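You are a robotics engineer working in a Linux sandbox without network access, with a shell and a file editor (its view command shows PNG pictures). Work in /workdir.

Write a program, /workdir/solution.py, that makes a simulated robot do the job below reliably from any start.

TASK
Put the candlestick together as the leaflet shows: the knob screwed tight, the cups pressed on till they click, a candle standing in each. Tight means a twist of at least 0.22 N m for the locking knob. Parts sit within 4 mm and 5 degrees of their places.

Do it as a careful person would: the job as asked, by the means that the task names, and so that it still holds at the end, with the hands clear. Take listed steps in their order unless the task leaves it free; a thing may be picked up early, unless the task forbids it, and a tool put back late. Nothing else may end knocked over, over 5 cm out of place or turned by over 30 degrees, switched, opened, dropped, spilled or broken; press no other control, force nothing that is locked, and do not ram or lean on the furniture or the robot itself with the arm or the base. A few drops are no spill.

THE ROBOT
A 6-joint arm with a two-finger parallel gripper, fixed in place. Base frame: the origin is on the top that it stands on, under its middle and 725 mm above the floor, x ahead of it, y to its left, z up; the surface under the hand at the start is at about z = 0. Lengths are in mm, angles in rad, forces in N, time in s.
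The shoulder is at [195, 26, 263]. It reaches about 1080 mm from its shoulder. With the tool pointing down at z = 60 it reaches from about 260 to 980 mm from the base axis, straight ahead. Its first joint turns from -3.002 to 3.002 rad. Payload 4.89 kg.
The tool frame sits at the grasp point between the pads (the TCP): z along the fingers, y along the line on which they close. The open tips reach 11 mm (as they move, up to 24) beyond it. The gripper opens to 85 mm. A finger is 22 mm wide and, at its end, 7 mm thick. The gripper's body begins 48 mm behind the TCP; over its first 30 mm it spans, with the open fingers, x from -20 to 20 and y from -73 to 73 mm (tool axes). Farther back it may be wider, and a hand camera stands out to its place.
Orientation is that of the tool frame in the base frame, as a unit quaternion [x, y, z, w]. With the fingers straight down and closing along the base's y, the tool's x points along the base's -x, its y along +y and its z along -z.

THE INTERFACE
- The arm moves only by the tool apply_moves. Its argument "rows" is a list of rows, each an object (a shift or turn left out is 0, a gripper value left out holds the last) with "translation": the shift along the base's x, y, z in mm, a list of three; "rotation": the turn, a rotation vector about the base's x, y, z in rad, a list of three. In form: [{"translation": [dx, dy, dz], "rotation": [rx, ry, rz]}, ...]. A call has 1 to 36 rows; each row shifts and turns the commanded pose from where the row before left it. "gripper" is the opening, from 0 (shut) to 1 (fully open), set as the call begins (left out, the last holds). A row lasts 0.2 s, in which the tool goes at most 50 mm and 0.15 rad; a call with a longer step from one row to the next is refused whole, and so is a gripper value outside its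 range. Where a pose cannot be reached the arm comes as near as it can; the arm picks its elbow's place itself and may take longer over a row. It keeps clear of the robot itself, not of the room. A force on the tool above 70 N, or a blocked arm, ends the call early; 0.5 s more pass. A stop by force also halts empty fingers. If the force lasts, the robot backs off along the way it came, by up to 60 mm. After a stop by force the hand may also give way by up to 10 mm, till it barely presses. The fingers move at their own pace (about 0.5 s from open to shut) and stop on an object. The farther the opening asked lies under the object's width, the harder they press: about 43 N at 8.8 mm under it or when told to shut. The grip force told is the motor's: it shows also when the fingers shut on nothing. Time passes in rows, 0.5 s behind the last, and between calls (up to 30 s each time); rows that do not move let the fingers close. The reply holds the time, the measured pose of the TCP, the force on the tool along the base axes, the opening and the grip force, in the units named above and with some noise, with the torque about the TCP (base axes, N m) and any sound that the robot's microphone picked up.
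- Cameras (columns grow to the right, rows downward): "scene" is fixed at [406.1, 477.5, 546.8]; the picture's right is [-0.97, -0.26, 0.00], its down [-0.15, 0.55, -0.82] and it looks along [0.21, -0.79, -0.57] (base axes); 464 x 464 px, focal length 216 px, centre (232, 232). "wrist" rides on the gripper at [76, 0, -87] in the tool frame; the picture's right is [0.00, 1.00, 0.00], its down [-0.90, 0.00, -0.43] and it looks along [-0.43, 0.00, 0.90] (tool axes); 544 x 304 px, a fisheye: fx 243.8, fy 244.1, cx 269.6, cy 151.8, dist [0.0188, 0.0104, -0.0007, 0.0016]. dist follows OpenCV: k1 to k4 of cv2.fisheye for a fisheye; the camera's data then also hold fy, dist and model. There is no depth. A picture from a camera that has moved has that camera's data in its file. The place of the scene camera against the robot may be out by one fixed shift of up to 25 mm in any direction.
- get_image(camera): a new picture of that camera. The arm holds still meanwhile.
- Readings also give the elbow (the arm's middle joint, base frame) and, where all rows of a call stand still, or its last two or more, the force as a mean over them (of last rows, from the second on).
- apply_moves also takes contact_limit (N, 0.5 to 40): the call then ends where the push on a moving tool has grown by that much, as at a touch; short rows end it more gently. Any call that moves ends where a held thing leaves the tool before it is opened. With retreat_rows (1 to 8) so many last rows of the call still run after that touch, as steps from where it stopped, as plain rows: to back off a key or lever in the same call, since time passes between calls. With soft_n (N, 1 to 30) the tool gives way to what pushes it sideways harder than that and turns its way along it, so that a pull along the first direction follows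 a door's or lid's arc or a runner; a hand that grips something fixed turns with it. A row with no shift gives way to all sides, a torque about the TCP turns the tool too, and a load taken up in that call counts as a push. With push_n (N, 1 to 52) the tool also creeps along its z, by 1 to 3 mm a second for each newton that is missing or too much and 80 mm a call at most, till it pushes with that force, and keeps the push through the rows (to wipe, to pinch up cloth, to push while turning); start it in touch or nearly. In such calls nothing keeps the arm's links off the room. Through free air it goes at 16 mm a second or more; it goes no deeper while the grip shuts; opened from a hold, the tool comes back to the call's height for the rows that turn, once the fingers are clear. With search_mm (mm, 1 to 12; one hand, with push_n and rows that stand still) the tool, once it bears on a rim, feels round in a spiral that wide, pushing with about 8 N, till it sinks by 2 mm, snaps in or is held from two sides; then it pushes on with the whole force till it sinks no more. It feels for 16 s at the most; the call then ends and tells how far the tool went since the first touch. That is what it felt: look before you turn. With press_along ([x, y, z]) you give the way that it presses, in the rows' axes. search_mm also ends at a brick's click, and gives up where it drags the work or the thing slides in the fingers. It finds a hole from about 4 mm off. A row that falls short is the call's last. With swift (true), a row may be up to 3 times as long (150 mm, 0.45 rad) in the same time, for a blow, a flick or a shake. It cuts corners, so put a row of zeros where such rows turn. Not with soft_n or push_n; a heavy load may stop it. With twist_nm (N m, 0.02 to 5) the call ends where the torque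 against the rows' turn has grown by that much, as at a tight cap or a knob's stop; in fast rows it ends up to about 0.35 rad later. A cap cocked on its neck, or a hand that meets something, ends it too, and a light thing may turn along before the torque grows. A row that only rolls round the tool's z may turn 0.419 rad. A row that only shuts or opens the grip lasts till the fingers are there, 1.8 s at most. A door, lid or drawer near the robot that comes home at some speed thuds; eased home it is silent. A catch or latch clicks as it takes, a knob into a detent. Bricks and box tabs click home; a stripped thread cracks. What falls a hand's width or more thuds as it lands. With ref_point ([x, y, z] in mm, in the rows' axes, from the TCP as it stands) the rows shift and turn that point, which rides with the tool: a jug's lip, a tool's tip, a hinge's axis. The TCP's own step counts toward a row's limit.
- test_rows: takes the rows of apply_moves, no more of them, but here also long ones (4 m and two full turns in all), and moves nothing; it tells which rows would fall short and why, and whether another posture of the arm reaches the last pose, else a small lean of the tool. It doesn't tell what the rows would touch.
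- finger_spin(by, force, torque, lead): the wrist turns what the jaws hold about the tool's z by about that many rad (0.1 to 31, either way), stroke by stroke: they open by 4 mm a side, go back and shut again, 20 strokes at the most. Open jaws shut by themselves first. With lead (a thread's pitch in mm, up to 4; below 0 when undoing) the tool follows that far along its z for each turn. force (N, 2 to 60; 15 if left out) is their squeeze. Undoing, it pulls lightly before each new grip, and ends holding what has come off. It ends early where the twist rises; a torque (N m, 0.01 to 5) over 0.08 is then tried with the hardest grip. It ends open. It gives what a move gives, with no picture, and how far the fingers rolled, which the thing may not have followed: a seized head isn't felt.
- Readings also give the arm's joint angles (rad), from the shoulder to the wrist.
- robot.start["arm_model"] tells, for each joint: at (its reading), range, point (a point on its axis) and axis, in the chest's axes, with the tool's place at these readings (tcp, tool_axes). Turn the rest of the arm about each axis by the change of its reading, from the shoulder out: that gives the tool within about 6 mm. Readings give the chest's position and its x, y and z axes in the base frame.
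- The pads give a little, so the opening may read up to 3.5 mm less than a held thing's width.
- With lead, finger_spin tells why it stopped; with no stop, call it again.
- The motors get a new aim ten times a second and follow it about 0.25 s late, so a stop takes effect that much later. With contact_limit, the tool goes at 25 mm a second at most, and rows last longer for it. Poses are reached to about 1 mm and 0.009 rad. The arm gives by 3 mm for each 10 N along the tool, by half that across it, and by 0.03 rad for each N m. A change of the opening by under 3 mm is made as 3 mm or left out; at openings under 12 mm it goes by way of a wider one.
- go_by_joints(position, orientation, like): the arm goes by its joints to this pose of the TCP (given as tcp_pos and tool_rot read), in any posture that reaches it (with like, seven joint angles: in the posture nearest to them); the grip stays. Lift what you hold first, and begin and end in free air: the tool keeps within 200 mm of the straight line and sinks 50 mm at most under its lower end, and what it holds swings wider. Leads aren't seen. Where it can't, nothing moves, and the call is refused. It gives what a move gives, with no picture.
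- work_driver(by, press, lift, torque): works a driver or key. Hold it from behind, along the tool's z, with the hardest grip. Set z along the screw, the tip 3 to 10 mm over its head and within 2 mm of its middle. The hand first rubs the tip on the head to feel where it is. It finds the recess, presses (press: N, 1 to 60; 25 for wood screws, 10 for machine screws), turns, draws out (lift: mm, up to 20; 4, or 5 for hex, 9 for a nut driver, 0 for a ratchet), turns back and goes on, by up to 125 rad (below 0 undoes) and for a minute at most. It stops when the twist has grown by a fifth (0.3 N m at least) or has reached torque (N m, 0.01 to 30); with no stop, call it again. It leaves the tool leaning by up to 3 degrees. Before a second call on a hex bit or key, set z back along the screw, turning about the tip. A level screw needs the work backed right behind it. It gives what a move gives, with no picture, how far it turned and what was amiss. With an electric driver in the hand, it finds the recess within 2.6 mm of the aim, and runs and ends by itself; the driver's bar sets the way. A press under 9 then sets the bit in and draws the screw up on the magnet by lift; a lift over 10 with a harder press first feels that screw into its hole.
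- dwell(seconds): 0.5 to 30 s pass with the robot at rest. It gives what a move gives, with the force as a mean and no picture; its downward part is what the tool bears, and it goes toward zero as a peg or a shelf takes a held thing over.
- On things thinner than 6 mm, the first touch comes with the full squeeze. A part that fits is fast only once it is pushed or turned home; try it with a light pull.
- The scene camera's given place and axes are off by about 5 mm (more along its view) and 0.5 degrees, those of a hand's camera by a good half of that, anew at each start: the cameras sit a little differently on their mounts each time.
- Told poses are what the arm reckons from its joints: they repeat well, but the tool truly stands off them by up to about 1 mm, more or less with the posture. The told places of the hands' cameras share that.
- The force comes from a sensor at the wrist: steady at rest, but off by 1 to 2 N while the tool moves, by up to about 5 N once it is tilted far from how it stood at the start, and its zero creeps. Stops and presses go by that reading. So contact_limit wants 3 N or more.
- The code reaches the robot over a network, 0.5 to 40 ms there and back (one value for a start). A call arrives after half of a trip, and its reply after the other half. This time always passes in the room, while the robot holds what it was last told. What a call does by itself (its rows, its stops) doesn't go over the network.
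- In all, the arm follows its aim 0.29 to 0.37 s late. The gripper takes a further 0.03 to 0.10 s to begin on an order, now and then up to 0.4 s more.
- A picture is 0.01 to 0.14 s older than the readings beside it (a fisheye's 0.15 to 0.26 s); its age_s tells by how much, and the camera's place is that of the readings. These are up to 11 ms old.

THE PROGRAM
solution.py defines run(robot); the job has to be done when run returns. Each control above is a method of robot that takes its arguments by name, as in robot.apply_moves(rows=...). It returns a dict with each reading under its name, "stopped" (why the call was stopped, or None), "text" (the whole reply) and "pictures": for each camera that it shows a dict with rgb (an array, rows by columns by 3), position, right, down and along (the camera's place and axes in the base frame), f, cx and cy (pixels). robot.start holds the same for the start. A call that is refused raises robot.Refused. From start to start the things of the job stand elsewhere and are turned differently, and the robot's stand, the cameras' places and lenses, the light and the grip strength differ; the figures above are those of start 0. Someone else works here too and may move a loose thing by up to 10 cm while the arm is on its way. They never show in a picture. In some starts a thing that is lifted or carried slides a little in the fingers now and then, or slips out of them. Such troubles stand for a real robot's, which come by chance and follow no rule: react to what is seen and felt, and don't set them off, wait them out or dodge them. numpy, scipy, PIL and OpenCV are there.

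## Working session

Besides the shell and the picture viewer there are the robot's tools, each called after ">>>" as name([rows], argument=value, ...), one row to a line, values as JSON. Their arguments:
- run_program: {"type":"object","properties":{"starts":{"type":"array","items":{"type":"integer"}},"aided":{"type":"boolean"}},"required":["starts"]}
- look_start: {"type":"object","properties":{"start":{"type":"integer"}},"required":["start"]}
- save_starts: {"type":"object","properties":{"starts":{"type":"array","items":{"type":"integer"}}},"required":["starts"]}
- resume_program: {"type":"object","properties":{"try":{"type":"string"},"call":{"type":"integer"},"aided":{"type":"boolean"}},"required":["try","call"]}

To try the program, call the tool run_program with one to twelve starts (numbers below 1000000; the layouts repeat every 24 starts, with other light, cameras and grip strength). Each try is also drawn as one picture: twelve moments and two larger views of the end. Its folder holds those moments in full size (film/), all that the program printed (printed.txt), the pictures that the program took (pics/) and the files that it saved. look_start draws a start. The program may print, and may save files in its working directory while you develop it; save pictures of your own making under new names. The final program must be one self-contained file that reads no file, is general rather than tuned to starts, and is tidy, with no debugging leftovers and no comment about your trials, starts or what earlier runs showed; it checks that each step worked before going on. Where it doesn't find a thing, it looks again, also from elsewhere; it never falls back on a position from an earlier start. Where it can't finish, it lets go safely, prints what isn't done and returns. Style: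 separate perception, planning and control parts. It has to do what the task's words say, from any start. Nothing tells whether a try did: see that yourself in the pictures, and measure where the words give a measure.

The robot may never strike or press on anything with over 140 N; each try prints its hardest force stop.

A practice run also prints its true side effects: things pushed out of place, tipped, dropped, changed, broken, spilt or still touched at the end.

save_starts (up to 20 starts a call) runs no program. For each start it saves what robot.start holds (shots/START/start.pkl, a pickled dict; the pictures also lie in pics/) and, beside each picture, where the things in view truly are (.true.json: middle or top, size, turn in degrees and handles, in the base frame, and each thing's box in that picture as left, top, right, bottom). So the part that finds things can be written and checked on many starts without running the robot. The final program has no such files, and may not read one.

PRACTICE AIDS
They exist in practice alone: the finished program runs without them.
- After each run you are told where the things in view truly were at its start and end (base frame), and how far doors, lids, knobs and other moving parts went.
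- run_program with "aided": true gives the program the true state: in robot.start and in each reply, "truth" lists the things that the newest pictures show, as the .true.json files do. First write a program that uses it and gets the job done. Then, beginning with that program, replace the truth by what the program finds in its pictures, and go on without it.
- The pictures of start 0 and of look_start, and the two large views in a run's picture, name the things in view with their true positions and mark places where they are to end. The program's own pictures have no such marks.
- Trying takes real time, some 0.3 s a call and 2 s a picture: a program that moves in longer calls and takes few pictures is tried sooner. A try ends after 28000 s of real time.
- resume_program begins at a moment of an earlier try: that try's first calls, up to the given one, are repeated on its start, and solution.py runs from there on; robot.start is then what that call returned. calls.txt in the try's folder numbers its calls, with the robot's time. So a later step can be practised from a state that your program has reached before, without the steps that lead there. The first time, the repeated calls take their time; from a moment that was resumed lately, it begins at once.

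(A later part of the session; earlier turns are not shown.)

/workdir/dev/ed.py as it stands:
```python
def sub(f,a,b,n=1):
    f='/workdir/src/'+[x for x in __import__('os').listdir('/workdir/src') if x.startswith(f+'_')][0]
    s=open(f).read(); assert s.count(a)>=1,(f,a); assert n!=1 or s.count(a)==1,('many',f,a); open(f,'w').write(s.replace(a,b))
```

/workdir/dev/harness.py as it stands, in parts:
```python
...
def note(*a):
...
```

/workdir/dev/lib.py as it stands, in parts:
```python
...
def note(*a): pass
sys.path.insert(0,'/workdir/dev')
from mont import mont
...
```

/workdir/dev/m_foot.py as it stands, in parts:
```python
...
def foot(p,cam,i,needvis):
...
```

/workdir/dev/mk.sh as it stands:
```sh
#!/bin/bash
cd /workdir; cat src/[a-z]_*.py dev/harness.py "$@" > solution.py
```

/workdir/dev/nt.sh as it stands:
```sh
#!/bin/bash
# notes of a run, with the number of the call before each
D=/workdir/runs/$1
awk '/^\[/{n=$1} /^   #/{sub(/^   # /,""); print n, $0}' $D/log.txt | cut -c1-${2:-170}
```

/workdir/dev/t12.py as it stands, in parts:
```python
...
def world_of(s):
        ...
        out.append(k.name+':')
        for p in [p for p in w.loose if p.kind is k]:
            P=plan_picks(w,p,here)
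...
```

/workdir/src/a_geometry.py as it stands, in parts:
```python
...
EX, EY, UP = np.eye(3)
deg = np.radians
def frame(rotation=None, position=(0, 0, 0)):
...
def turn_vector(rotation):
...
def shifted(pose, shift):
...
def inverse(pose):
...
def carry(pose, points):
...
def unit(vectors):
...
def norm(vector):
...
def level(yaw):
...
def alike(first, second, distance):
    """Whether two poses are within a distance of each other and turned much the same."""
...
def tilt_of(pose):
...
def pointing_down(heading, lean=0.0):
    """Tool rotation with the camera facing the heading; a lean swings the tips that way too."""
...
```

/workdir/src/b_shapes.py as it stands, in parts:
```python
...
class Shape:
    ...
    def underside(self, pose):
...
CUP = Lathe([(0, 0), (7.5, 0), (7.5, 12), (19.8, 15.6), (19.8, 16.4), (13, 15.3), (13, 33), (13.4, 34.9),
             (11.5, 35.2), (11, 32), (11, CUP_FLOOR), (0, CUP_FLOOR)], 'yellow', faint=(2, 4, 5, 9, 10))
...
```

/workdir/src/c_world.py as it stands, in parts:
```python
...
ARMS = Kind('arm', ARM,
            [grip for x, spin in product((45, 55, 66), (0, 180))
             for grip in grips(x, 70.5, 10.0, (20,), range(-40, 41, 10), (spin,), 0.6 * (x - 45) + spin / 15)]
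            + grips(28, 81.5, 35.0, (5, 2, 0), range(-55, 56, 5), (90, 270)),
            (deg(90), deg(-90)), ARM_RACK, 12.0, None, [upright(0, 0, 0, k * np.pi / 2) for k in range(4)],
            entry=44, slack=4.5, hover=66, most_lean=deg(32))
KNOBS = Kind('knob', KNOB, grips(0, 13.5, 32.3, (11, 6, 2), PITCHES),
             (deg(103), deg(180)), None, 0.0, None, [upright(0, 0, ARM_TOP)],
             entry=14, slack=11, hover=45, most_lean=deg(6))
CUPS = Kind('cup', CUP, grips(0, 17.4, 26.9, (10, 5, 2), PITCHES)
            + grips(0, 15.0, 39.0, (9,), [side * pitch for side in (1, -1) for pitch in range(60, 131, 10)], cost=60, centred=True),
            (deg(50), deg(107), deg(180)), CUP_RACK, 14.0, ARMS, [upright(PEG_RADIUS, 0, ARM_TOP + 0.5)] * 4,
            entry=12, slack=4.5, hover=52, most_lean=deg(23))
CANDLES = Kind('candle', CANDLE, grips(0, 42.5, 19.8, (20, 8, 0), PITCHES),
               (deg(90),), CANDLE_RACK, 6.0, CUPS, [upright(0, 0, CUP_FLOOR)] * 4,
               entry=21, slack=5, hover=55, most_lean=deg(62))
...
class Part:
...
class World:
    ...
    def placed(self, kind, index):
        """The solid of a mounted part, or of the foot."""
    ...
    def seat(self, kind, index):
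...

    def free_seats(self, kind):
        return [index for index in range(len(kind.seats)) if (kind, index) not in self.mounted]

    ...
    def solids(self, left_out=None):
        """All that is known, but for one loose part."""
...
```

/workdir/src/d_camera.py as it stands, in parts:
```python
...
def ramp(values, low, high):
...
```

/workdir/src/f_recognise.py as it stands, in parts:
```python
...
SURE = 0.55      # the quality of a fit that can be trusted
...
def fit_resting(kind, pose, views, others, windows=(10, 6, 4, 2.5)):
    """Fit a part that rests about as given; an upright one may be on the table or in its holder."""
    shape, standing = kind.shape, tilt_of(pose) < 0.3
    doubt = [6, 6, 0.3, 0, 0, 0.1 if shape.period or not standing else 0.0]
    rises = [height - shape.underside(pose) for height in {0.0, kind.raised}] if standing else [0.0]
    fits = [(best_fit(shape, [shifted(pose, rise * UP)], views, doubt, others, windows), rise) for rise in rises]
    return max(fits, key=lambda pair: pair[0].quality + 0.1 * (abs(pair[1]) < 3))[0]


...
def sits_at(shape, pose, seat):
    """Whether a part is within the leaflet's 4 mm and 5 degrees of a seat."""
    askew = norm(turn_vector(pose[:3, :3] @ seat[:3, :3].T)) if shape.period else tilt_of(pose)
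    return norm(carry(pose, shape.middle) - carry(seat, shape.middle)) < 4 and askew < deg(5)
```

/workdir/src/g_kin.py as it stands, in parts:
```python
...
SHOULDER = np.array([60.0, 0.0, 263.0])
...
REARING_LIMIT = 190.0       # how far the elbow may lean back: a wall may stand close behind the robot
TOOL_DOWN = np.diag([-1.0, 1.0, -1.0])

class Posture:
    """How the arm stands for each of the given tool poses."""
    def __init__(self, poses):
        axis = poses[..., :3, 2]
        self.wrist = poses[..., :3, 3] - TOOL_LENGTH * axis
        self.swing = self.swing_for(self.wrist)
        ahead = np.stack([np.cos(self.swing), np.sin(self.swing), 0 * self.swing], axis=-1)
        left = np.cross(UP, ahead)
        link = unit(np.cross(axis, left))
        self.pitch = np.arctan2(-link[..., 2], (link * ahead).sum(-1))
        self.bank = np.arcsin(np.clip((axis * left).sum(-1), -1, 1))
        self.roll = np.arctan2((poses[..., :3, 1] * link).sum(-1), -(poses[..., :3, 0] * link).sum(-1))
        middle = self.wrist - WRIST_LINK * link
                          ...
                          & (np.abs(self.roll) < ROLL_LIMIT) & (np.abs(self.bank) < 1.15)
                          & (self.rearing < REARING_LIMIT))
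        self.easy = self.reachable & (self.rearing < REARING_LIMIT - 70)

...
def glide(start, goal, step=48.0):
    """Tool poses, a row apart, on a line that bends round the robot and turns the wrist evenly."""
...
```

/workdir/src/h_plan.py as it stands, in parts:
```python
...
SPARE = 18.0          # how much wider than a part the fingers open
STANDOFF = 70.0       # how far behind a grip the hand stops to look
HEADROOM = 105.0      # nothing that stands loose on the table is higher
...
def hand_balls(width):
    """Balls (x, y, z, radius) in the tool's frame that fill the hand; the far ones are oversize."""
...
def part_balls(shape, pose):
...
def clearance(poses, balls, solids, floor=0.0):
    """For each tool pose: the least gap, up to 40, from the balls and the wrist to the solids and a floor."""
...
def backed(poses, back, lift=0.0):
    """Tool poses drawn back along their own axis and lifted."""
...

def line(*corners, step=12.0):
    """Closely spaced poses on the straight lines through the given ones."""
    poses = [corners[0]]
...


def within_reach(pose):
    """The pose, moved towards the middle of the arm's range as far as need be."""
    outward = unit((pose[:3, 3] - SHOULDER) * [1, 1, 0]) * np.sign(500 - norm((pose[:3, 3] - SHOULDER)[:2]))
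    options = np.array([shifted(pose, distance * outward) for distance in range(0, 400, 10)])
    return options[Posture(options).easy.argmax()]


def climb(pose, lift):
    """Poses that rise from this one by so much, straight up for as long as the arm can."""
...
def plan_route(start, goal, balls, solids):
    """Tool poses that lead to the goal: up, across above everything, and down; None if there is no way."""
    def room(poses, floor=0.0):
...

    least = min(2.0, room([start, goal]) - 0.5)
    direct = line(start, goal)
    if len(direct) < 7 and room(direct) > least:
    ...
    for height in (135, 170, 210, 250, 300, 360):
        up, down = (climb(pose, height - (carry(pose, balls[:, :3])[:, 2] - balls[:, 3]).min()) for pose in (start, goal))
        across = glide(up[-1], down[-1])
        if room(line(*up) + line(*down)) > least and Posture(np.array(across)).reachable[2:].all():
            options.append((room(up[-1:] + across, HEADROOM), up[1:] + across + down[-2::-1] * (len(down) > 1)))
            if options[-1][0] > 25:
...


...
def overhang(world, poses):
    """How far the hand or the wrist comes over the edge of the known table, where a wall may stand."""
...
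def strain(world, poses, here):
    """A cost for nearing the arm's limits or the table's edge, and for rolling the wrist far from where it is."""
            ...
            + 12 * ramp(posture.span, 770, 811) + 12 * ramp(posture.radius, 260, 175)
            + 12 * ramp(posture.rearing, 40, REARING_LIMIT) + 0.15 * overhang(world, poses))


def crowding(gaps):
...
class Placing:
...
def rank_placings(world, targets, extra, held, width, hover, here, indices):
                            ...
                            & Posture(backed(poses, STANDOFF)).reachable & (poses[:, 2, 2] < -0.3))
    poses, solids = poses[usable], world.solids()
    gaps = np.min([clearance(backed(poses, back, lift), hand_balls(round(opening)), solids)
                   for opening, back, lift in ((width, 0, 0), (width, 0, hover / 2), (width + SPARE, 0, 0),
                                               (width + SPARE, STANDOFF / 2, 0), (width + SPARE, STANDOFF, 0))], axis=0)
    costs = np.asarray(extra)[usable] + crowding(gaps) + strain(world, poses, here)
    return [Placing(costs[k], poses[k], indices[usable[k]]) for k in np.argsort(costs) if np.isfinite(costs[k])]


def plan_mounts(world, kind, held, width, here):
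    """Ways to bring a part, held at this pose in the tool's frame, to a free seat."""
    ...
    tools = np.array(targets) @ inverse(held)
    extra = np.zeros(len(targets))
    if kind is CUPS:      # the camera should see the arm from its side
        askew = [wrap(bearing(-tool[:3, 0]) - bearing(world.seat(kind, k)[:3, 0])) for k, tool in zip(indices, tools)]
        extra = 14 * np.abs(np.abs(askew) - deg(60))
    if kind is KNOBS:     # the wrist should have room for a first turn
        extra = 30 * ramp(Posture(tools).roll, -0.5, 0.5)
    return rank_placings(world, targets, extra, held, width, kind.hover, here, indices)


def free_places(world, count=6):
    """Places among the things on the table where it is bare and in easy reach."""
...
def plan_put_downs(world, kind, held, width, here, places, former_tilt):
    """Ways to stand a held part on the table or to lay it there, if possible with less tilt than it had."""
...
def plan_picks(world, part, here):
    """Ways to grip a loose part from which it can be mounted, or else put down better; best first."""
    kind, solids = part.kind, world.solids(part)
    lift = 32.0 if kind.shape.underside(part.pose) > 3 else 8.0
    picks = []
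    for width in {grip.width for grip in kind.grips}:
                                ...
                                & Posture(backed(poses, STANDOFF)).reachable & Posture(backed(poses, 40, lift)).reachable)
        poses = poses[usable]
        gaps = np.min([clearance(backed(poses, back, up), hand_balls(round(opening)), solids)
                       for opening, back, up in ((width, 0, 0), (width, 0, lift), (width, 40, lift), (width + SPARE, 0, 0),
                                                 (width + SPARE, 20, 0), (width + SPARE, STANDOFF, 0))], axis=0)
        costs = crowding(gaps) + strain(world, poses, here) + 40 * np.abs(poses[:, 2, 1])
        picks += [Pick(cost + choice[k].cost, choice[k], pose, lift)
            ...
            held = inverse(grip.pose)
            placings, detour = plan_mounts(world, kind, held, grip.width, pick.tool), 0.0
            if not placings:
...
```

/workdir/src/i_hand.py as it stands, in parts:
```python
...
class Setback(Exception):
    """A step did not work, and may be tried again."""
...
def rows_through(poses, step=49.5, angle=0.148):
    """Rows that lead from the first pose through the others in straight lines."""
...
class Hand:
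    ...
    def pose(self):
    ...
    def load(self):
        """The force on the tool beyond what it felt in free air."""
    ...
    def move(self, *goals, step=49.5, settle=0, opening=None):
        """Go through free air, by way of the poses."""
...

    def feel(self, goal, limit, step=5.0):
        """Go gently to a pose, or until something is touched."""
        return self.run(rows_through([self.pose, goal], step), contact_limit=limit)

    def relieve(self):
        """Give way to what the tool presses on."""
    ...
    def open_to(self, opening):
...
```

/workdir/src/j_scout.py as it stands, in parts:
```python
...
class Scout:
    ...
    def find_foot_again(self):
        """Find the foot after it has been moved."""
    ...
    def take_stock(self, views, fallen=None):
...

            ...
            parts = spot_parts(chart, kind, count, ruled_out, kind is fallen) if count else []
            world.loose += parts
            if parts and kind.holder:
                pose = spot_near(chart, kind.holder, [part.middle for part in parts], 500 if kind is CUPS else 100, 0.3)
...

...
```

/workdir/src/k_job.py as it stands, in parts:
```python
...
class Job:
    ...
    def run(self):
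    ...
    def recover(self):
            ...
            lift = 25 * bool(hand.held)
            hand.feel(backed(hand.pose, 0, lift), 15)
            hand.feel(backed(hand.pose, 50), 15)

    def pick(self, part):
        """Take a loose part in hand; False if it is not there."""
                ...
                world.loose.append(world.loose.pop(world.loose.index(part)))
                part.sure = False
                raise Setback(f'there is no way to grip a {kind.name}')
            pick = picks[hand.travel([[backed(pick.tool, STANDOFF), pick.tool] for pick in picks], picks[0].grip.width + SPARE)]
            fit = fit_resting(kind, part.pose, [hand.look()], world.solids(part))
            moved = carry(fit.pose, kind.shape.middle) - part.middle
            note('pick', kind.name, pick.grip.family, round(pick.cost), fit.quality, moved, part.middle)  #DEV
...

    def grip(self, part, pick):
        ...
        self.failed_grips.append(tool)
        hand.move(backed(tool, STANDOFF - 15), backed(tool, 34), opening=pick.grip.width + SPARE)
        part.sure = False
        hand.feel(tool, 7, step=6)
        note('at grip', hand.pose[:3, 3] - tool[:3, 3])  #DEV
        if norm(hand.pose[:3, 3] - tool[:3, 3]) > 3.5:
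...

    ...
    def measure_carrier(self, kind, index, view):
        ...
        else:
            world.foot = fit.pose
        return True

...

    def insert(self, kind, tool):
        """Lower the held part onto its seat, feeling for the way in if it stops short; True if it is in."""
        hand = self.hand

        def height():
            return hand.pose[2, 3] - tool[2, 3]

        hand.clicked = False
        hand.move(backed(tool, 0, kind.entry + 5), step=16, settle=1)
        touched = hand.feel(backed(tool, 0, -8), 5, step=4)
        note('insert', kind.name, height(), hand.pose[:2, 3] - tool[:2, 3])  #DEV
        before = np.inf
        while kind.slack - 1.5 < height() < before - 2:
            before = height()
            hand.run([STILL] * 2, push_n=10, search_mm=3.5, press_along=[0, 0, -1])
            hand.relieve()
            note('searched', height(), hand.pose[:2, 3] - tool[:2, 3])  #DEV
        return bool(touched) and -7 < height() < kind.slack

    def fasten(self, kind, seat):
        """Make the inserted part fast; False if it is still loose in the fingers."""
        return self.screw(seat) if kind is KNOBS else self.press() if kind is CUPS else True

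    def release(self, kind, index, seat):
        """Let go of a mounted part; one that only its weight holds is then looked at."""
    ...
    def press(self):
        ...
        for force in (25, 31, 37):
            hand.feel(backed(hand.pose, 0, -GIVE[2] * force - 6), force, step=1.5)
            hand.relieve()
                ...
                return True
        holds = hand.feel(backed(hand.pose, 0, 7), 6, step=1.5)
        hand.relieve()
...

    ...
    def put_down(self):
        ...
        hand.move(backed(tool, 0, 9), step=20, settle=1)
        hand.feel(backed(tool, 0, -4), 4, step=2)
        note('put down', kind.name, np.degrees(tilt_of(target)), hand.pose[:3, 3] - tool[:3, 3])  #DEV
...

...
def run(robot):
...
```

```bash
cd /workdir; cp -r src bak/src_b; cd dev; cat > /tmp/e1.py <<'E'
import sys; sys.path.insert(0,'/workdir/dev')
from ed import sub
# --- swing limit
sub('g',"""TOOL_DOWN = ""","""SWING_LIMIT = -1.86         # beyond this the forearm meets the robot's mast
TOOL_DOWN = """)
sub('g',"""                          & (self.rearing < REARING_LIMIT))
        self.easy = self.reachable & (self.rearing < REARING_LIMIT - 70)""","""                          & (self.rearing < REARING_LIMIT) & (self.swing > SWING_LIMIT))
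        self.easy = self.reachable & (self.rearing < REARING_LIMIT - 70) & (self.swing > SWING_LIMIT + 0.04)""")
sub('h','''    outward = unit((pose[:3, 3] - SHOULDER) * [1, 1, 0]) * np.sign(500 - norm((pose[:3, 3] - SHOULDER)[:2]))
    options = np.array([shifted(pose, distance * outward) for distance in range(0, 400, 10)])
''','''    outward = unit((pose[:3, 3] - SHOULDER) * [1, 1, 0])
    inward = outward * np.sign(500 - norm((pose[:3, 3] - SHOULDER)[:2]))
    steps = sorted(product(range(0, 400, 10), range(0, 300, 20)), key=norm)
    options = np.array([shifted(pose, radial * inward + sideways * np.cross(UP, outward)) for radial, sideways in steps])
''')
sub('h',"""+ 12 * ramp(posture.rearing, 40, REARING_LIMIT) + 0.15 * overhang(world, poses))""","""+ 12 * ramp(posture.rearing, 40, REARING_LIMIT) + 12 * ramp(posture.swing, SWING_LIMIT + 0.1, SWING_LIMIT)
            + 0.15 * overhang(world, poses))""")
# --- sweeps
sub('h','''def line(*corners''','''def working_room(poses, width, lift, solids):
    """For each pose: the least gap as the open hand comes or goes along its axis, and as the shut one rises."""
    stations = ([(width + SPARE, back, 0) for back in np.linspace(0, STANDOFF, 6)]
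                + [(width, 0, share * lift) for share in (0, 0.5, 1)])
    gaps = np.full(len(poses), np.inf)
    for opening, back, rise in stations:
        free = gaps > 0
        gaps[free] = np.minimum(gaps[free], clearance(backed(poses[free], back, rise), hand_balls(round(opening)), solids))
    return gaps


def line(*corners''')
sub('h','''    poses, solids = poses[usable], world.solids()
    gaps = np.min([clearance(backed(poses, back, lift), hand_balls(round(opening)), solids)
                   for opening, back, lift in ((width, 0, 0), (width, 0, hover / 2), (width + SPARE, 0, 0),
                                               (width + SPARE, STANDOFF / 2, 0), (width + SPARE, STANDOFF, 0))], axis=0)
    costs = np.asarray(extra)[usable] + crowding(gaps) + strain(world, poses, here)
''','''    poses = poses[usable]
    gaps = working_room(poses, width, hover, world.solids())
    costs = np.asarray(extra)[usable] + crowding(gaps) + strain(world, poses, here)
''')
sub('h','''        gaps = np.min([clearance(backed(poses, back, up), hand_balls(round(opening)), solids)
                       for opening, back, up in ((width, 0, 0), (width, 0, lift), (width, 40, lift), (width + SPARE, 0, 0),
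                                                 (width + SPARE, 20, 0), (width + SPARE, STANDOFF, 0))], axis=0)
''','''        gaps = np.minimum(working_room(poses, width, lift, solids),
                          clearance(backed(poses, 40, lift), hand_balls(round(width)), solids))
''')
sub('h','''    lift = 32.0 if kind.shape.underside(part.pose) > 3 else 8.0
''','''    underside = kind.shape.underside(part.pose)
    lift = max(32.0, kind.entry + 6) if underside > 45 else 32.0 if underside > 3 else 8.0
''')
# --- resting height
sub('f','''    rises = [height - shape.underside(pose) for height in {0.0, kind.raised}] if standing else [0.0]
''','''    rises = [height - shape.underside(pose) for height in {0.0, kind.raised}]
    rises = rises if standing and shape.underside(pose) < 20 else [0.0]
''')
sub('f','''    """Whether a part is within the leaflet's 4 mm and 5 degrees of a seat."""
    askew = norm(turn_vector(pose[:3, :3] @ seat[:3, :3].T)) if shape.period else tilt_of(pose)
    return norm(carry(pose, shape.middle) - carry(seat, shape.middle)) < 4 and askew < deg(5)
''','''    """Whether a part is down in a seat and straight; the seat's place is less certain than its height."""
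    askew = norm(turn_vector(pose[:3, :3] @ seat[:3, :3].T)) if shape.period else tilt_of(pose)
    offset = carry(pose, shape.middle) - carry(seat, shape.middle)
    return norm(offset[:2]) < 8 and abs(offset[2]) < 4 and askew < deg(5)
''')
# --- foot moved
sub('c','''    def free_seats(''','''    def move_foot(self, pose):
        """Put the foot at this pose, and all that is mounted right on its seat."""
        self.foot = pose
        for place in self.mounted:
            self.mounted[place] = inverse(pose) @ self.seat(*place)

    def free_seats(''')
sub('j','''                    world.foot = fit.pose
''','''                    world.move_foot(fit.pose)
''')
sub('c',"entry=12, slack=4.5, hover=52","entry=15, slack=4.5, hover=52")
sub('j','''            world.loose += parts
''','''            world.loose += sorted(parts, key=lambda part: norm(part.middle - world.foot[:3, 3]))
''')
sub('i','''    def feel(self, goal, limit, step=5.0):
        """Go gently to a pose, or until something is touched."""
        return self.run(rows_through([self.pose, goal], step), contact_limit=limit)
''','''    def feel(self, *goals, limit, step=5.0):
        """Go gently by way of the poses, or until the push has grown by the limit."""
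        return self.run(rows_through([self.pose, *goals], step), contact_limit=limit)
''')
sub('k','''hand.feel(backed(hand.pose, 0, lift), 15)''','''hand.feel(backed(hand.pose, 0, lift), limit=15)''')
sub('k','''hand.feel(backed(hand.pose, 50), 15)''','''hand.feel(backed(hand.pose, 50), limit=15)''')
sub('k','''        hand.move(backed(tool, STANDOFF - 15), backed(tool, 34), opening=pick.grip.width + SPARE)
        part.sure = False
        hand.feel(tool, 7, step=6)
''','''        part.sure = False
        if abs(hand.width - pick.grip.width - SPARE) > 3:
            hand.open_to(pick.grip.width + SPARE)
        hand.feel(backed(tool, STANDOFF - 15), tool, limit=7)
''')
sub('k',"force - 6), force, step=1.5)","force - 6), limit=force, step=1.5)")
sub('k',"hand.feel(backed(hand.pose, 0, 7), 6, step=1.5)","hand.feel(backed(hand.pose, 0, 7), limit=6, step=1.5)")
sub('k',"hand.feel(backed(tool, 0, -4), 4, step=2)","hand.feel(backed(tool, 0, -4), limit=4, step=2)")
s=open('/workdir/src/k_job.py').read()
a=s.index('    def insert('); b=s.index('    def fasten(')
s=s[:a]+'''    def insert(self, kind, tool):
        """Lower the held part onto its seat; where it meets the rim, try close beside. True if it is in."""
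        hand = self.hand

        def height():
            return hand.pose[2, 3] - tool[2, 3]

        hand.clicked = False
        for aim in [tool] + [shifted(tool, 2.4 * level(deg(angle))) for angle in (0, 180, 120, 300, 240, 60)]:
            hand.move(backed(aim, 0, kind.entry + 5), step=16, settle=1)
            touched = hand.feel(backed(aim, 0, -8), limit=5, step=4)
            note('insert', kind.name, height(), hand.pose[:2, 3] - tool[:2, 3], hand.load)  #DEV
            before = np.inf
            while kind.slack - 1.5 < height() < before - 1.5:
                before = height()
                hand.feel(backed(hand.pose, 0, -8 - before), limit=12 - max(hand.load[2], 0.0) / 2, step=2)
                note('pushed', height(), hand.pose[:2, 3] - tool[:2, 3], hand.load)  #DEV
                hand.relieve()
            if height() < max(kind.slack, kind.entry - 5):
                return bool(touched) and -7 < height() < kind.slack
            hand.move(backed(hand.pose, 0, kind.entry + 5 - height()))
        return False

'''+s[b:]
open('/workdir/src/k_job.py','w').write(s)
E
python3 /tmp/e1.py; cd ..; for r in 0 1 4 10 12 16; do dev/nt.sh 014_start$r | grep "insert\|searched" | awk '{printf "%s%s ", ($2=="insert"? "| " substr($3,1,3) " ":">"), ($2=="insert"?$4:$3)}'; echo; done;  for r in 0 1 4 10 12 16; do dev/nt.sh 014_start$r | grep "carrier" | awk '{printf "%s %s %s %s| ", $4,$5,$6,$10}'; echo; done
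```

```text
| arm 0.65 | arm 0.56 | arm 0.09 | arm 0.28 | kno 7.97 | cup 1.47 | cup 8.04 >0.34 | cup 12.42 >5.12 >5.22 | cup 8.62 >1.22 | cup 1.50 | can 0.10 | can -0.21 | can 0.36 | can 2.03 
| arm 0.19 | arm 0.76 | arm 1.05 | arm 1.53 | kno 8.22 | cup 0.53 | cup 0.84 | cup 8.79 >1.59 | cup 9.62 >2.52 | can 0.45 | can 1.33 | can -2.58 | can 0.57 
| arm -0.34 | arm 0.45 | arm -0.82 | arm -0.22 | kno 8.05 | cup 1.58 | cup 8.23 >0.43 | cup 10.37 >3.17 >2.17 
| arm 0.85 | arm -0.23 | arm 0.31 | arm -0.06 | kno 8.04 | cup 1.85 | cup 0.86 | cup 11.39 >4.19 >3.79 | cup 3.48 >4.18 | can -1.69 | can -1.93 | can 0.35 | can 18.12 >0.72 
| arm 30.04 >-1.26 | arm 0.72 | arm 0.14 | arm 1.17 | kno 7.88 | cup 8.73 >0.13 | cup 1.41 | cup 7.93 >-0.67 | cup 2.27 | can 1.05 | can -0.25 | can 18.68 >18.18 | can 18.94 >-1.16 | can 0.54 
| arm 18.87 >-0.43 | arm 0.00 | arm 4.76 >-0.54 | arm 19.85 >-0.65 | kno 9.35 | cup 9.36 >1.36 | cup 0.44 | cup 1.26 | cup 9.96 >1.96 | can -0.77 | can 1.31 | can -1.61 | can 8.35 >8.15 | can -8.39 | can -0.26 | can -1.05 
0.90 [0.4 0.3 0.0]| 0.94 [-0.4 -0.0 -0.0]| 0.97 [0.1 -0.3 -0.0]| 0.97 [0.0 0.2 -0.2]| 0.98 [-0.0 0.0 0.2]| 0.97 [-0.0 -0.2 0.0]| 0.89 [0.1 -0.1 -0.3]| 0.96 [-0.0 0.2 0.4]| 0.82 [-0.5 -1.6 -0.1]| 0.83 [0.1 -0.1 -0.2]| 0.78 [0.1 1.0 0.1]| 0.38 [1.5 -0.3 0.7]| 0.80 [0.0 -0.3 0.1]| 0.13 [2.6 0.2 -3.9]| 0.76 [-0.5 1.8 -0.8]| 0.68 [0.6 0.1 0.0]| 0.72 [0.3 1.0 -0.0]| 0.70 [0.3 -0.7 0.0]| 0.76 [0.4 -0.5 0.0]| 
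0.96 [0.1 0.1 0.0]| 0.95 [0.2 -0.5 0.1]| 0.89 [-0.6 0.6 0.1]| 0.94 [0.1 -0.6 -0.1]| 0.89 [0.3 0.1 -0.1]| 0.96 [0.0 0.3 -0.1]| 0.84 [-0.5 -0.3 0.0]| 0.82 [0.3 -0.5 0.0]| 0.81 [0.2 -0.8 0.2]| 0.29 [0.2 2.6 -2.4]| 0.85 [-1.2 -0.4 0.1]| 0.15 [-0.9 1.5 0.0]| 0.65 [-1.0 2.0 -0.0]| 0.75 [-0.1 1.3 -0.0]| 0.75 [0.8 1.8 -0.0]| 0.58 [0.2 3.7 -0.0]| 
0.89 [0.1 0.2 -0.1]| 0.87 [-0.3 -0.4 0.1]| 0.92 [0.3 0.0 0.1]| 0.92 [0.1 0.1 0.3]| 0.91 [-0.4 -0.0 -0.4]| 0.82 [0.7 -1.1 0.3]| 0.82 [-0.3 -0.5 0.0]| 0.70 [-3.5 -4.4 -2.1]| 0.74 [0.0 1.6 -0.7]| 
0.94 [0.0 0.2 0.0]| 0.86 [0.2 -0.1 0.2]| 0.93 [-0.1 -0.4 -0.0]| 0.94 [0.1 -0.1 0.0]| 0.90 [-0.5 0.3 -0.0]| 0.94 [0.1 0.1 -0.2]| 0.72 [-1.1 0.3 0.0]| 0.80 [0.4 -0.3 0.1]| 0.74 [-0.7 -0.9 0.6]| 0.06 [1.7 -4.5 2.6]| 0.73 [-0.2 1.5 -0.5]| 0.42 [-3.0 -3.4 0.1]| 0.68 [-0.6 -1.9 -0.0]| 0.79 [0.9 -1.4 -0.0]| 0.79 [-0.2 -2.0 0.0]| 0.57 [-2.0 1.3 0.1]| 
0.96 [0.1 -0.4 0.1]| 0.96 [0.7 3.5 -1.6]| 0.93 [0.1 0.3 0.0]| 0.91 [-0.3 0.2 -0.0]| 0.95 [0.5 -0.2 0.0]| 0.79 [0.2 -0.0 -0.0]| 0.80 [-4.9 -1.5 -3.2]| 0.82 [-0.2 -0.3 0.0]| 0.81 [3.7 -2.6 -3.0]| 0.79 [0.3 0.1 0.1]| 0.15 [-1.0 -8.3 3.9]| 0.83 [0.4 0.3 -0.4]| 0.66 [-0.3 0.0 0.0]| 0.50 [2.2 8.3 0.0]| 0.66 [0.5 3.5 0.0]| 0.66 [2.9 9.0 0.1]| 0.51 [-0.1 0.3 0.0]| 0.44 [-3.0 8.5 0.0]| 0.37 [-2.8 4.7 -0.0]| 0.83 [0.2 -0.2 -0.0]| 
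0.93 [0.1 0.0 0.0]| 0.95 [-0.2 0.3 0.2]| 0.90 [0.2 0.1 -0.2]| 0.91 [0.1 -0.5 -0.2]| 0.95 [-0.2 0.1 0.3]| 0.78 [0.3 -0.1 -0.0]| 0.11 [-0.1 -1.4 0.3]| 0.80 [1.3 0.8 -0.6]| 0.85 [0.7 -0.7 -0.2]| 0.77 [-0.4 -0.4 -0.2]| 0.75 [4.1 -7.8 0.2]| 0.75 [0.1 -0.5 0.0]| 0.34 [-1.8 -1.9 0.1]| 0.82 [-0.5 -0.4 -0.0]| 0.81 [-0.0 -1.3 0.0]| 0.52 [-1.5 2.9 0.0]| 0.32 [-0.4 -1.2 -0.0]| 0.84 [0.3 4.4 -0.0]| 0.87 [-0.2 -0.1 0.0]| 0.73 [0.1 0.1 -0.0]| 0.79 [0.2 0.2 0.0]| 0.78 [-0.8 -1.5 -0.0]| 0.68 [-3.6 9.9 0.0]| 0.71 [0.1 0.1 0.0]| 
```

```bash
cd /workdir/dev; cat > /tmp/e2.py <<'E'
import sys; sys.path.insert(0,'/workdir/dev')
from ed import sub
sub('k',"limit=12 - max(hand.load[2], 0.0) / 2, step=2)","limit=max(15 - hand.load[2], 5), step=2)")
sub('k','''False if it is not where it was."""
        world, place''','''False if the whole candlestick may have moved."""
        world, place''')
sub('k','''        if fit.quality < SURE:
            return False
        if kind.carrier:
            world.mounted[place] = inverse(world.foot) @ fit.pose
        else:
            world.foot = fit.pose
        return True
''','''        if fit.quality < LIKELY:
            return False
        if kind.carrier is None:
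            world.foot = fit.pose
            return fit.quality > SURE
        former = world.seat(kind, index)
        world.mounted[place] = inverse(world.foot) @ fit.pose
        return fit.quality > SURE and alike(former, world.seat(kind, index), 4)
''')
sub('f',"SURE = 0.55      # the quality of a fit that can be trusted","SURE = 0.55       # the quality of a fit that can be trusted\nLIKELY = 0.35     # ... and of one that is better than no measurement")
sub('k',"if fit.quality > 0.35:","if fit.quality > LIKELY:")
sub('k',"[[backed(pick.tool, STANDOFF), pick.tool] for pick in picks], picks[0].grip.width + SPARE)]","[pick.way for pick in picks], picks[0].grip.width + SPARE)]")
sub('k',"[[backed(p.tool, 0, kind.hover), p.tool] for p in placings]","[placing.way for placing in placings]")
sub('k',"[[backed(p.tool, 0, 50), p.tool] for p in placings]","[placing.way for placing in placings]")
sub('h','''    index: int = None     # the seat, or None on the table
''','''    hover: float          # from how far above it comes down
    index: int = None     # the seat, or None on the table

    @property
    def way(self):
        return [backed(self.tool, 0, self.hover), self.tool, backed(self.tool, STANDOFF)]
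''')
sub('h',"Placing(costs[k], poses[k], indices","Placing(costs[k], poses[k], hover, indices")
sub('h','''    lift: float           # how far the part has to rise before it is free
''','''    lift: float           # how far the part has to rise before it is free

    @property
    def way(self):
        return [backed(self.tool, STANDOFF), self.tool, backed(self.tool, 0, self.lift), backed(self.tool, 40, self.lift)]
''')
sub('i',"thinned = poses[:-4:len(poses) // 25 + 1] + poses[-4:]","thinned = poses[:-6:len(poses) // 28 + 1] + poses[-6:]")
sub('j','''        part, was = Part(kind, seat, sure=False), world.mounted.pop((kind, index))
''','''        self.find_foot_again()
        seat = world.placed(kind, index)[1]
        part, was = Part(kind, seat, sure=False), world.mounted.pop((kind, index))
''')
sub('j','''        world, places = self.world, [] if near is None else [near]
        for place in''','''        if near is not None and self.search_seats(kind, near, 60):
            return
        world, places = self.world, [] if near is None else [near]
        for place in''')
sub('j','''            if not further:
                raise Setback(f'no loose {kind.name} was found')
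''','''            if not further:
                if self.search_seats(kind, world.foot[:3, 3], np.inf):
                    return
                raise Setback(f'no loose {kind.name} was found')
''')
sub('j','''    def examine(self, part):''','''    def search_seats(self, kind, near, reach):
        """Look whether a part has come to rest on a free seat near a place."""
        for index in self.world.free_seats(kind):
            part = Part(kind, self.world.seat(kind, index), sure=False)
            if norm((part.middle - near)[:2]) < reach:
                self.world.loose.insert(0, part)
                if self.examine(part):
                    return True
        return False

    def examine(self, part):''')
E
python3 /tmp/e2.py; cd ..; (python3 dev/t12.py 1 3 4 5 6 7 8 9 10 11 12 > /tmp/a.txt 2>&1 &  python3 dev/t12.py 0 2 13 14 15 16 17 18 19 20 21 22 23 > /tmp/b.txt 2>&1; wait); cat /tmp/a.txt /tmp/b.txt
```

```text
1 arm: 19 17 19 25 knob: 78(11, 20)->down0 cup: 182(5, 80)T108lean28->down50 82(10, -30)->down0 1 3 candle: 1 0 6 32(20, -20) 28s rear [153. 186. 187.]
3 arm: 15 16 19 24 knob: 6 cup: 1 1 3 3 candle: 2 0 0 0 23s rear [146. 178. 189.]
4 arm: 15 16 20 32R knob: 2 cup: 281(9, -100)T94lean6->down50 0 13(10, -10) 17(10, -10) candle: 6 0 3 18(20, -20) 20s rear [186. 187. 187.]
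5 arm: 25(20, -10) 23 21 29R knob: 83(11, 30)->down0 cup: 5 1 10 94(10, 40)T50lean10->down0 candle: 4 1 0 0 19s rear [157. 167. 177.]
6 arm: 16 16 19 30 knob: 0 cup: 179(5, 70)T110lean40->down50 16(10, -20) 1 3 candle: 1 0 0 0 33s rear [109. 146. 171.]
7 arm: 14 16 19 23 knob: 6 cup: 1 11(10, -10) 2 3 candle: 1 0 0 3 24s rear [156. 169. 175.]
8 arm: 19 16 19 25 knob: 0 cup: 1 13(10, -10) 1 12 candle: 1 0 0 0 27s rear [ 58.  89. 118.]
9 arm: 18 14 16 16 knob: 0 cup: 1 17(10, -20) 11(10, -10) 4 candle: 0 0 2 2 22s rear [107. 108. 137.]
10 arm: 15 16 30(20, 10) 41(20, -10)R knob: 6 cup: 92(10, 50)T67lean17->down0 97(10, -50)T50lean0->down0 3 23(10, -20) candle: 2 0 21(20, -30) 22(20, -30) 46s rear [175. 178. 185.]
11 arm: 16 13 16 17 knob: 0 cup: 2 14(10, -10) 90(10, 40)->down0@-1 2 candle: 32(20, -20) 6 0 0 23s rear [ 82. 119. 144.]
12 arm: 22 16 22 29R knob: 2 cup: 1 86(10, -30)->down0 84(10, -30)->down0 6 candle: 1 0 2 13(20, -10) 28s rear [185. 187. 190.]
0 arm: 25(20, -10) 27(20, -10) 18 24 knob: 6 cup: 0 1 3 26(10, 20) candle: 1 0 4 19(20, 30) 23s rear [171. 177. 183.]
2 arm: 16 12 17 20 knob: 0 cup: 1 1 17(10, 20) 3 candle: 8 5 0 0 24s rear [ 85. 125. 143.]
13 arm: 15 19(20, -10) 21(20, -10) 25(20, -10) knob: 5 cup: 0 1 1 19(10, -20) candle: 0 0 0 0 19s rear [158. 161. 172.]
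14 arm: 10 12 19 24R knob: 2 cup: 1 1 26(10, -20) 24(10, 20) candle: 2 0 7 14(20, 20) 22s rear [174. 188. 189.]
15 arm: 15 13 15 16 knob: 1 cup: 1 6 12(10, -10) 5 candle: 0 0 0 10(20, 10) 26s rear [126. 129. 140.]
16 arm: 15 16 20 25 knob: 90(11, -30)->down0 cup: 1 2 6 9 candle: 1 0 18(20, -10) 16(20, -10) 27s rear [183. 183. 189.]
17 arm: 11 12 15 25R knob: 85(11, -20)->down0 cup: 0 88(10, -50)->down0 8 8 candle: 0 0 3 6 17s rear [175. 178. 182.]
18 arm: 13 12 16 14 knob: 8 cup: 0 3 15(10, -10) 1 candle: 0 0 0 1 32s rear [65. 71. 87.]
19 arm: 13 12 16 14 knob: 0 cup: 16(10, 20) 18(10, -20) 13(10, -10) 16 candle: 0 0 0 0 29s rear [ 71. 105. 127.]
20 arm: 19 16 19 24 knob: 0 cup: 1 1 7 3 candle: 1 0 0 2 29s rear [121. 184. 190.]
21 arm: 17(20, -10) 13 18 20 knob: 81(11, -10)->down0 cup: 1 12(10, -10) 1 6 candle: 2 0 0 1 20s rear [149. 150. 183.]
22 arm: 19 16 20 30R knob: 1 cup: 1 15(10, -20) 11(10, -10) 2 candle: 0 0 0 3 32s rear [102. 116. 173.]
23 arm: 15 16 19 31 knob: 20 cup: 1 2 1 18(10, 10) candle: 4 0 0 2 25s rear [ 75.  77. 111.]
```

```bash
cd /workdir; cat > /tmp/t.py <<'E'
import sys; sys.path.insert(0,'/workdir/dev')
from t12 import *
w=world_of(11); here=frame(pointing_down(0),(450,-200,300))
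w.loose=[p for p in w.loose if p.kind in (CUPS,CANDLES)]
for k in (ARMS,KNOBS):
    for i in w.free_seats(k): w.mounted[k,i]=inverse(w.foot)@w.seat(k,i)
print(w.foot[:3,3])
for p in [p for p in w.loose if p.kind is CUPS]:
    P=plan_picks(w,p,here); b=P[0]; print(p.middle,b.cost,b.grip.family)
    if b.cost>60:
        s=backed(b.tool,40,b.lift); Q=Posture(s); print(s[:3,3],s[:3,2],Q.swing,Q.rearing,Q.radius,Q.span,Q.roll)
        balls=np.vstack([hand_balls(round(b.grip.width)),part_balls(CUP,inverse(b.grip.pose))])
        solids=w.solids(p)
        M=plan_put_downs(w,CUPS,inverse(b.grip.pose),b.grip.width,b.tool,free_places(w),0)
        g=M[0].way[0]; print('goal',g[:3,3],g[:3,2])
        for h in (135,170,210,250,300,360):
            up,down=(climb(pose,h-(carry(pose,balls[:,:3])[:,2]-balls[:,3]).min()) for pose in (s,g))
            ac=glide(up[-1],down[-1])
            print(h,[u[:3,3].round() for u in up],clearance(line(*up),balls,solids).min(),clearance(line(*down),balls,solids).min(),Posture(np.array(ac)).reachable.astype(int),clearance(up[-1:]+ac,balls,solids,HEADROOM).min())
        print(plan_route(s,g,balls,solids) is not None)
E
python3 /tmp/t.py
```

```text
[ 550. -272.    0.]
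[ 335.  -105.    17.6] 0.6822010935780507 (0, 10, 0, None, 26.9)
[ 578.  -386.    17.6] 12.366027759216188 (0, 10, -10, None, 26.9)
[ 535.  -155.    17.6] 18.607221226231257 (0, 10, 20, None, 26.9)
[ 242.  -414.    17.6] 0.8278170946696036 (0, 10, 0, None, 26.9)
```

```bash
cd /workdir; sed -i 's/^print(w.foot.*/w.mounted[CUPS,int(np.argmin([norm(w.seat(CUPS,i)[:3,3]-[535,-155,100]) for i in range(4)]))]=None\nk_,i_=list(w.mounted)[-1]; w.mounted[k_,i_]=inverse(w.foot)@w.seat(k_,i_)/' /tmp/t.py; python3 /tmp/t.py
```

```text
[ 335.  -105.    17.6] 1.0389950487951198 (0, 10, 0, None, 26.9)
[ 578.  -386.    17.6] 12.765681149868724 (0, 10, -10, None, 26.9)
[ 535.  -155.    17.6] 88.12413382158975 (0, 10, 50, None, 26.9)
[ 506.31 -126.31   74.3 ] [ 0.54 -0.54 -0.64] -0.4238632103907285 -329.53250198537086 315.26060069056354 243.62842012442644 0.2384496950721726
goal [661.4   -5.03  90.59] [ 0.66 -0.38 -0.64]
135 [array([ 506., -126.,   74.]), array([ 506., -126.,  176.])] 3.594573974609375 40.0 [1 1 1 1 1] 14.549232482910156
170 [array([ 506., -126.,   74.]), array([ 506., -126.,  211.])] 3.496124267578125 40.0 [1 1 1 1 1] 40.0
210 [array([ 506., -126.,   74.]), array([ 506., -126.,  251.])] 3.25 40.0 [1 1 1 1 1] 40.0
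250 [array([ 506., -126.,   74.]), array([ 506., -126.,  291.])] 3.496124267578125 40.0 [1 1 1 1 1] 40.0
300 [array([ 506., -126.,   74.]), array([ 506., -126.,  341.])] 3.25 40.0 [1 1 1 1 1] 40.0
360 [array([ 506., -126.,   74.]), array([ 506., -126.,  401.])] 3.25 40.0 [1 1 1 1 1] 40.0
True
[ 242.  -414.    17.6] 0.8278170946696036 (0, 10, 0, None, 26.9)
```

```bash
cd /workdir/dev; cat > /tmp/e3.py <<'E'
import sys; sys.path.insert(0,'/workdir/dev')
from ed import sub
sub('h','''    least = min(2.0, room([start, goal]) - 0.5)
''','''    def way_up(pose, height):
        for back in (0, 50, 110):
            drawn = backed(pose, back)
            poses = [pose] * bool(back) + climb(drawn, height - (carry(drawn, balls[:, :3])[:, 2] - balls[:, 3]).min())
            if (not back or Posture(drawn).reachable) and room(line(*poses)) > least:
                return poses
        return None

    least = min(2.0, room([start, goal]) - 0.5)
''')
sub('h','''        up, down = (climb(pose, height - (carry(pose, balls[:, :3])[:, 2] - balls[:, 3]).min()) for pose in (start, goal))
        across = glide(up[-1], down[-1])
        if room(line(*up) + line(*down)) > least and Posture(np.array(across)).reachable[2:].all():
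''','''        up, down = way_up(start, height), way_up(goal, height)
        across = up and down and glide(up[-1], down[-1])
        if across and Posture(np.array(across)).reachable[2:].all():
''')
sub('h','''    extra = np.zeros(len(targets))
    if kind is CUPS:      # the camera should see the arm from its side
''','''    extra = np.zeros(len(targets))
    for part in world.loose:      # a seat over a part that is still to be fetched is better filled late
        if part.kind is kind and not kind.shape.period:
            extra += 40 * ramp(np.linalg.norm((np.array(targets)[:, :3, 3] - part.middle)[:, :2], axis=1), 130, 50)
    if kind is CUPS:      # the camera should see the arm from its side
''')
sub('h',"        extra = 14 * np.abs(","        extra += 14 * np.abs(")
sub('h',"        extra = 30 * ramp(Posture","        extra += 30 * ramp(Posture")
sub('h',"            placings, detour = plan_mounts(world, kind, held, grip.width, pick.tool), 0.0","            placings, detour = plan_mounts(world, kind, held, grip.width, pick.tool, part), 0.0")
sub('h',"def plan_mounts(world, kind, held, width, here):","def plan_mounts(world, kind, held, width, here, taken=None):")
sub('h',"if part.kind is kind and not kind.shape.period:","if part.kind is kind and part is not taken and not kind.shape.period:")
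E
python3 /tmp/e3.py; cd ..; sed -i 's/for p in \[p for p in w.loose if p.kind is k\]:/for p in sorted([p for p in w.loose if p.kind is k],key=lambda p:norm(p.middle-w.foot[:3,3])):/' dev/t12.py;  (python3 dev/t12.py 1 4 5 11 12 > /tmp/a.txt 2>&1 &  python3 dev/t12.py  10 17 16 21 6 > /tmp/b.txt 2>&1; wait); cat /tmp/a.txt /tmp/b.txt; dev/mk.sh
```

```text
1 arm: 19 17 19 25 knob: 78(11, 20)->down0 cup: 0 182(5, 80)T108lean28->down50 1 83(10, -30)->down0 candle: 2 0 6 28(20, -20) 28s rear [153. 186. 187.]
4 arm: 15 17 19 44R knob: 2 cup: 281(9, -100)T94lean6->down50 12(10, -10) 2 18(10, 10) candle: 6 0 3 18(20, -20) 21s rear [176. 186. 187.]
5 arm: 14 16 28 42(20, 10)R knob: 83(11, 30)->down0 cup: 2 1 6 92(10, 40)T50lean10->down0 candle: 4 1 0 0 18s rear [157. 167. 177.]
11 arm: 15 12 16 17 knob: 0 cup: 16(10, -10) 19(10, 20) 1 5 candle: 33(20, 20) 4 0 0 22s rear [ 34. 119. 144.]
12 arm: 18 16 22 33R knob: 3 cup: 4 87(10, -30)->down0 1 83(10, -30)->down0 candle: 0 0 0 13(20, -10) 28s rear [185. 186. 190.]
10 arm: 14 16 30(20, 10) 42(20, 10) knob: 4 cup: 1 95(10, 50)T50lean0->down0 1 97(10, 50)T67lean17->down0 candle: 2 0 22(20, -30) 22(20, -30) 43s rear [151. 175. 185.]
17 arm: 11 12 14 34R knob: 85(11, -20)->down0 cup: 14(10, -20) 5 4 5 candle: 2 0 3 6 18s rear [175. 178. 182.]
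16 arm: 13 16 20 25 knob: 90(11, -30)->down0 cup: 1 2 6 9 candle: 0 0 17(20, -20) 16(20, -20) 28s rear [138. 167. 183.]
21 arm: 10 12 18 29(20, -10) knob: 81(11, -10)->down0 cup: 0 12(10, -10) 1 5 candle: 2 0 0 1 21s rear [149. 150. 183.]
6 arm: 16 16 19 22 knob: 0 cup: 1 178(5, 70)T110lean40->down50 2 17(10, -20) candle: 1 0 0 0 34s rear [116. 146. 171.]
```

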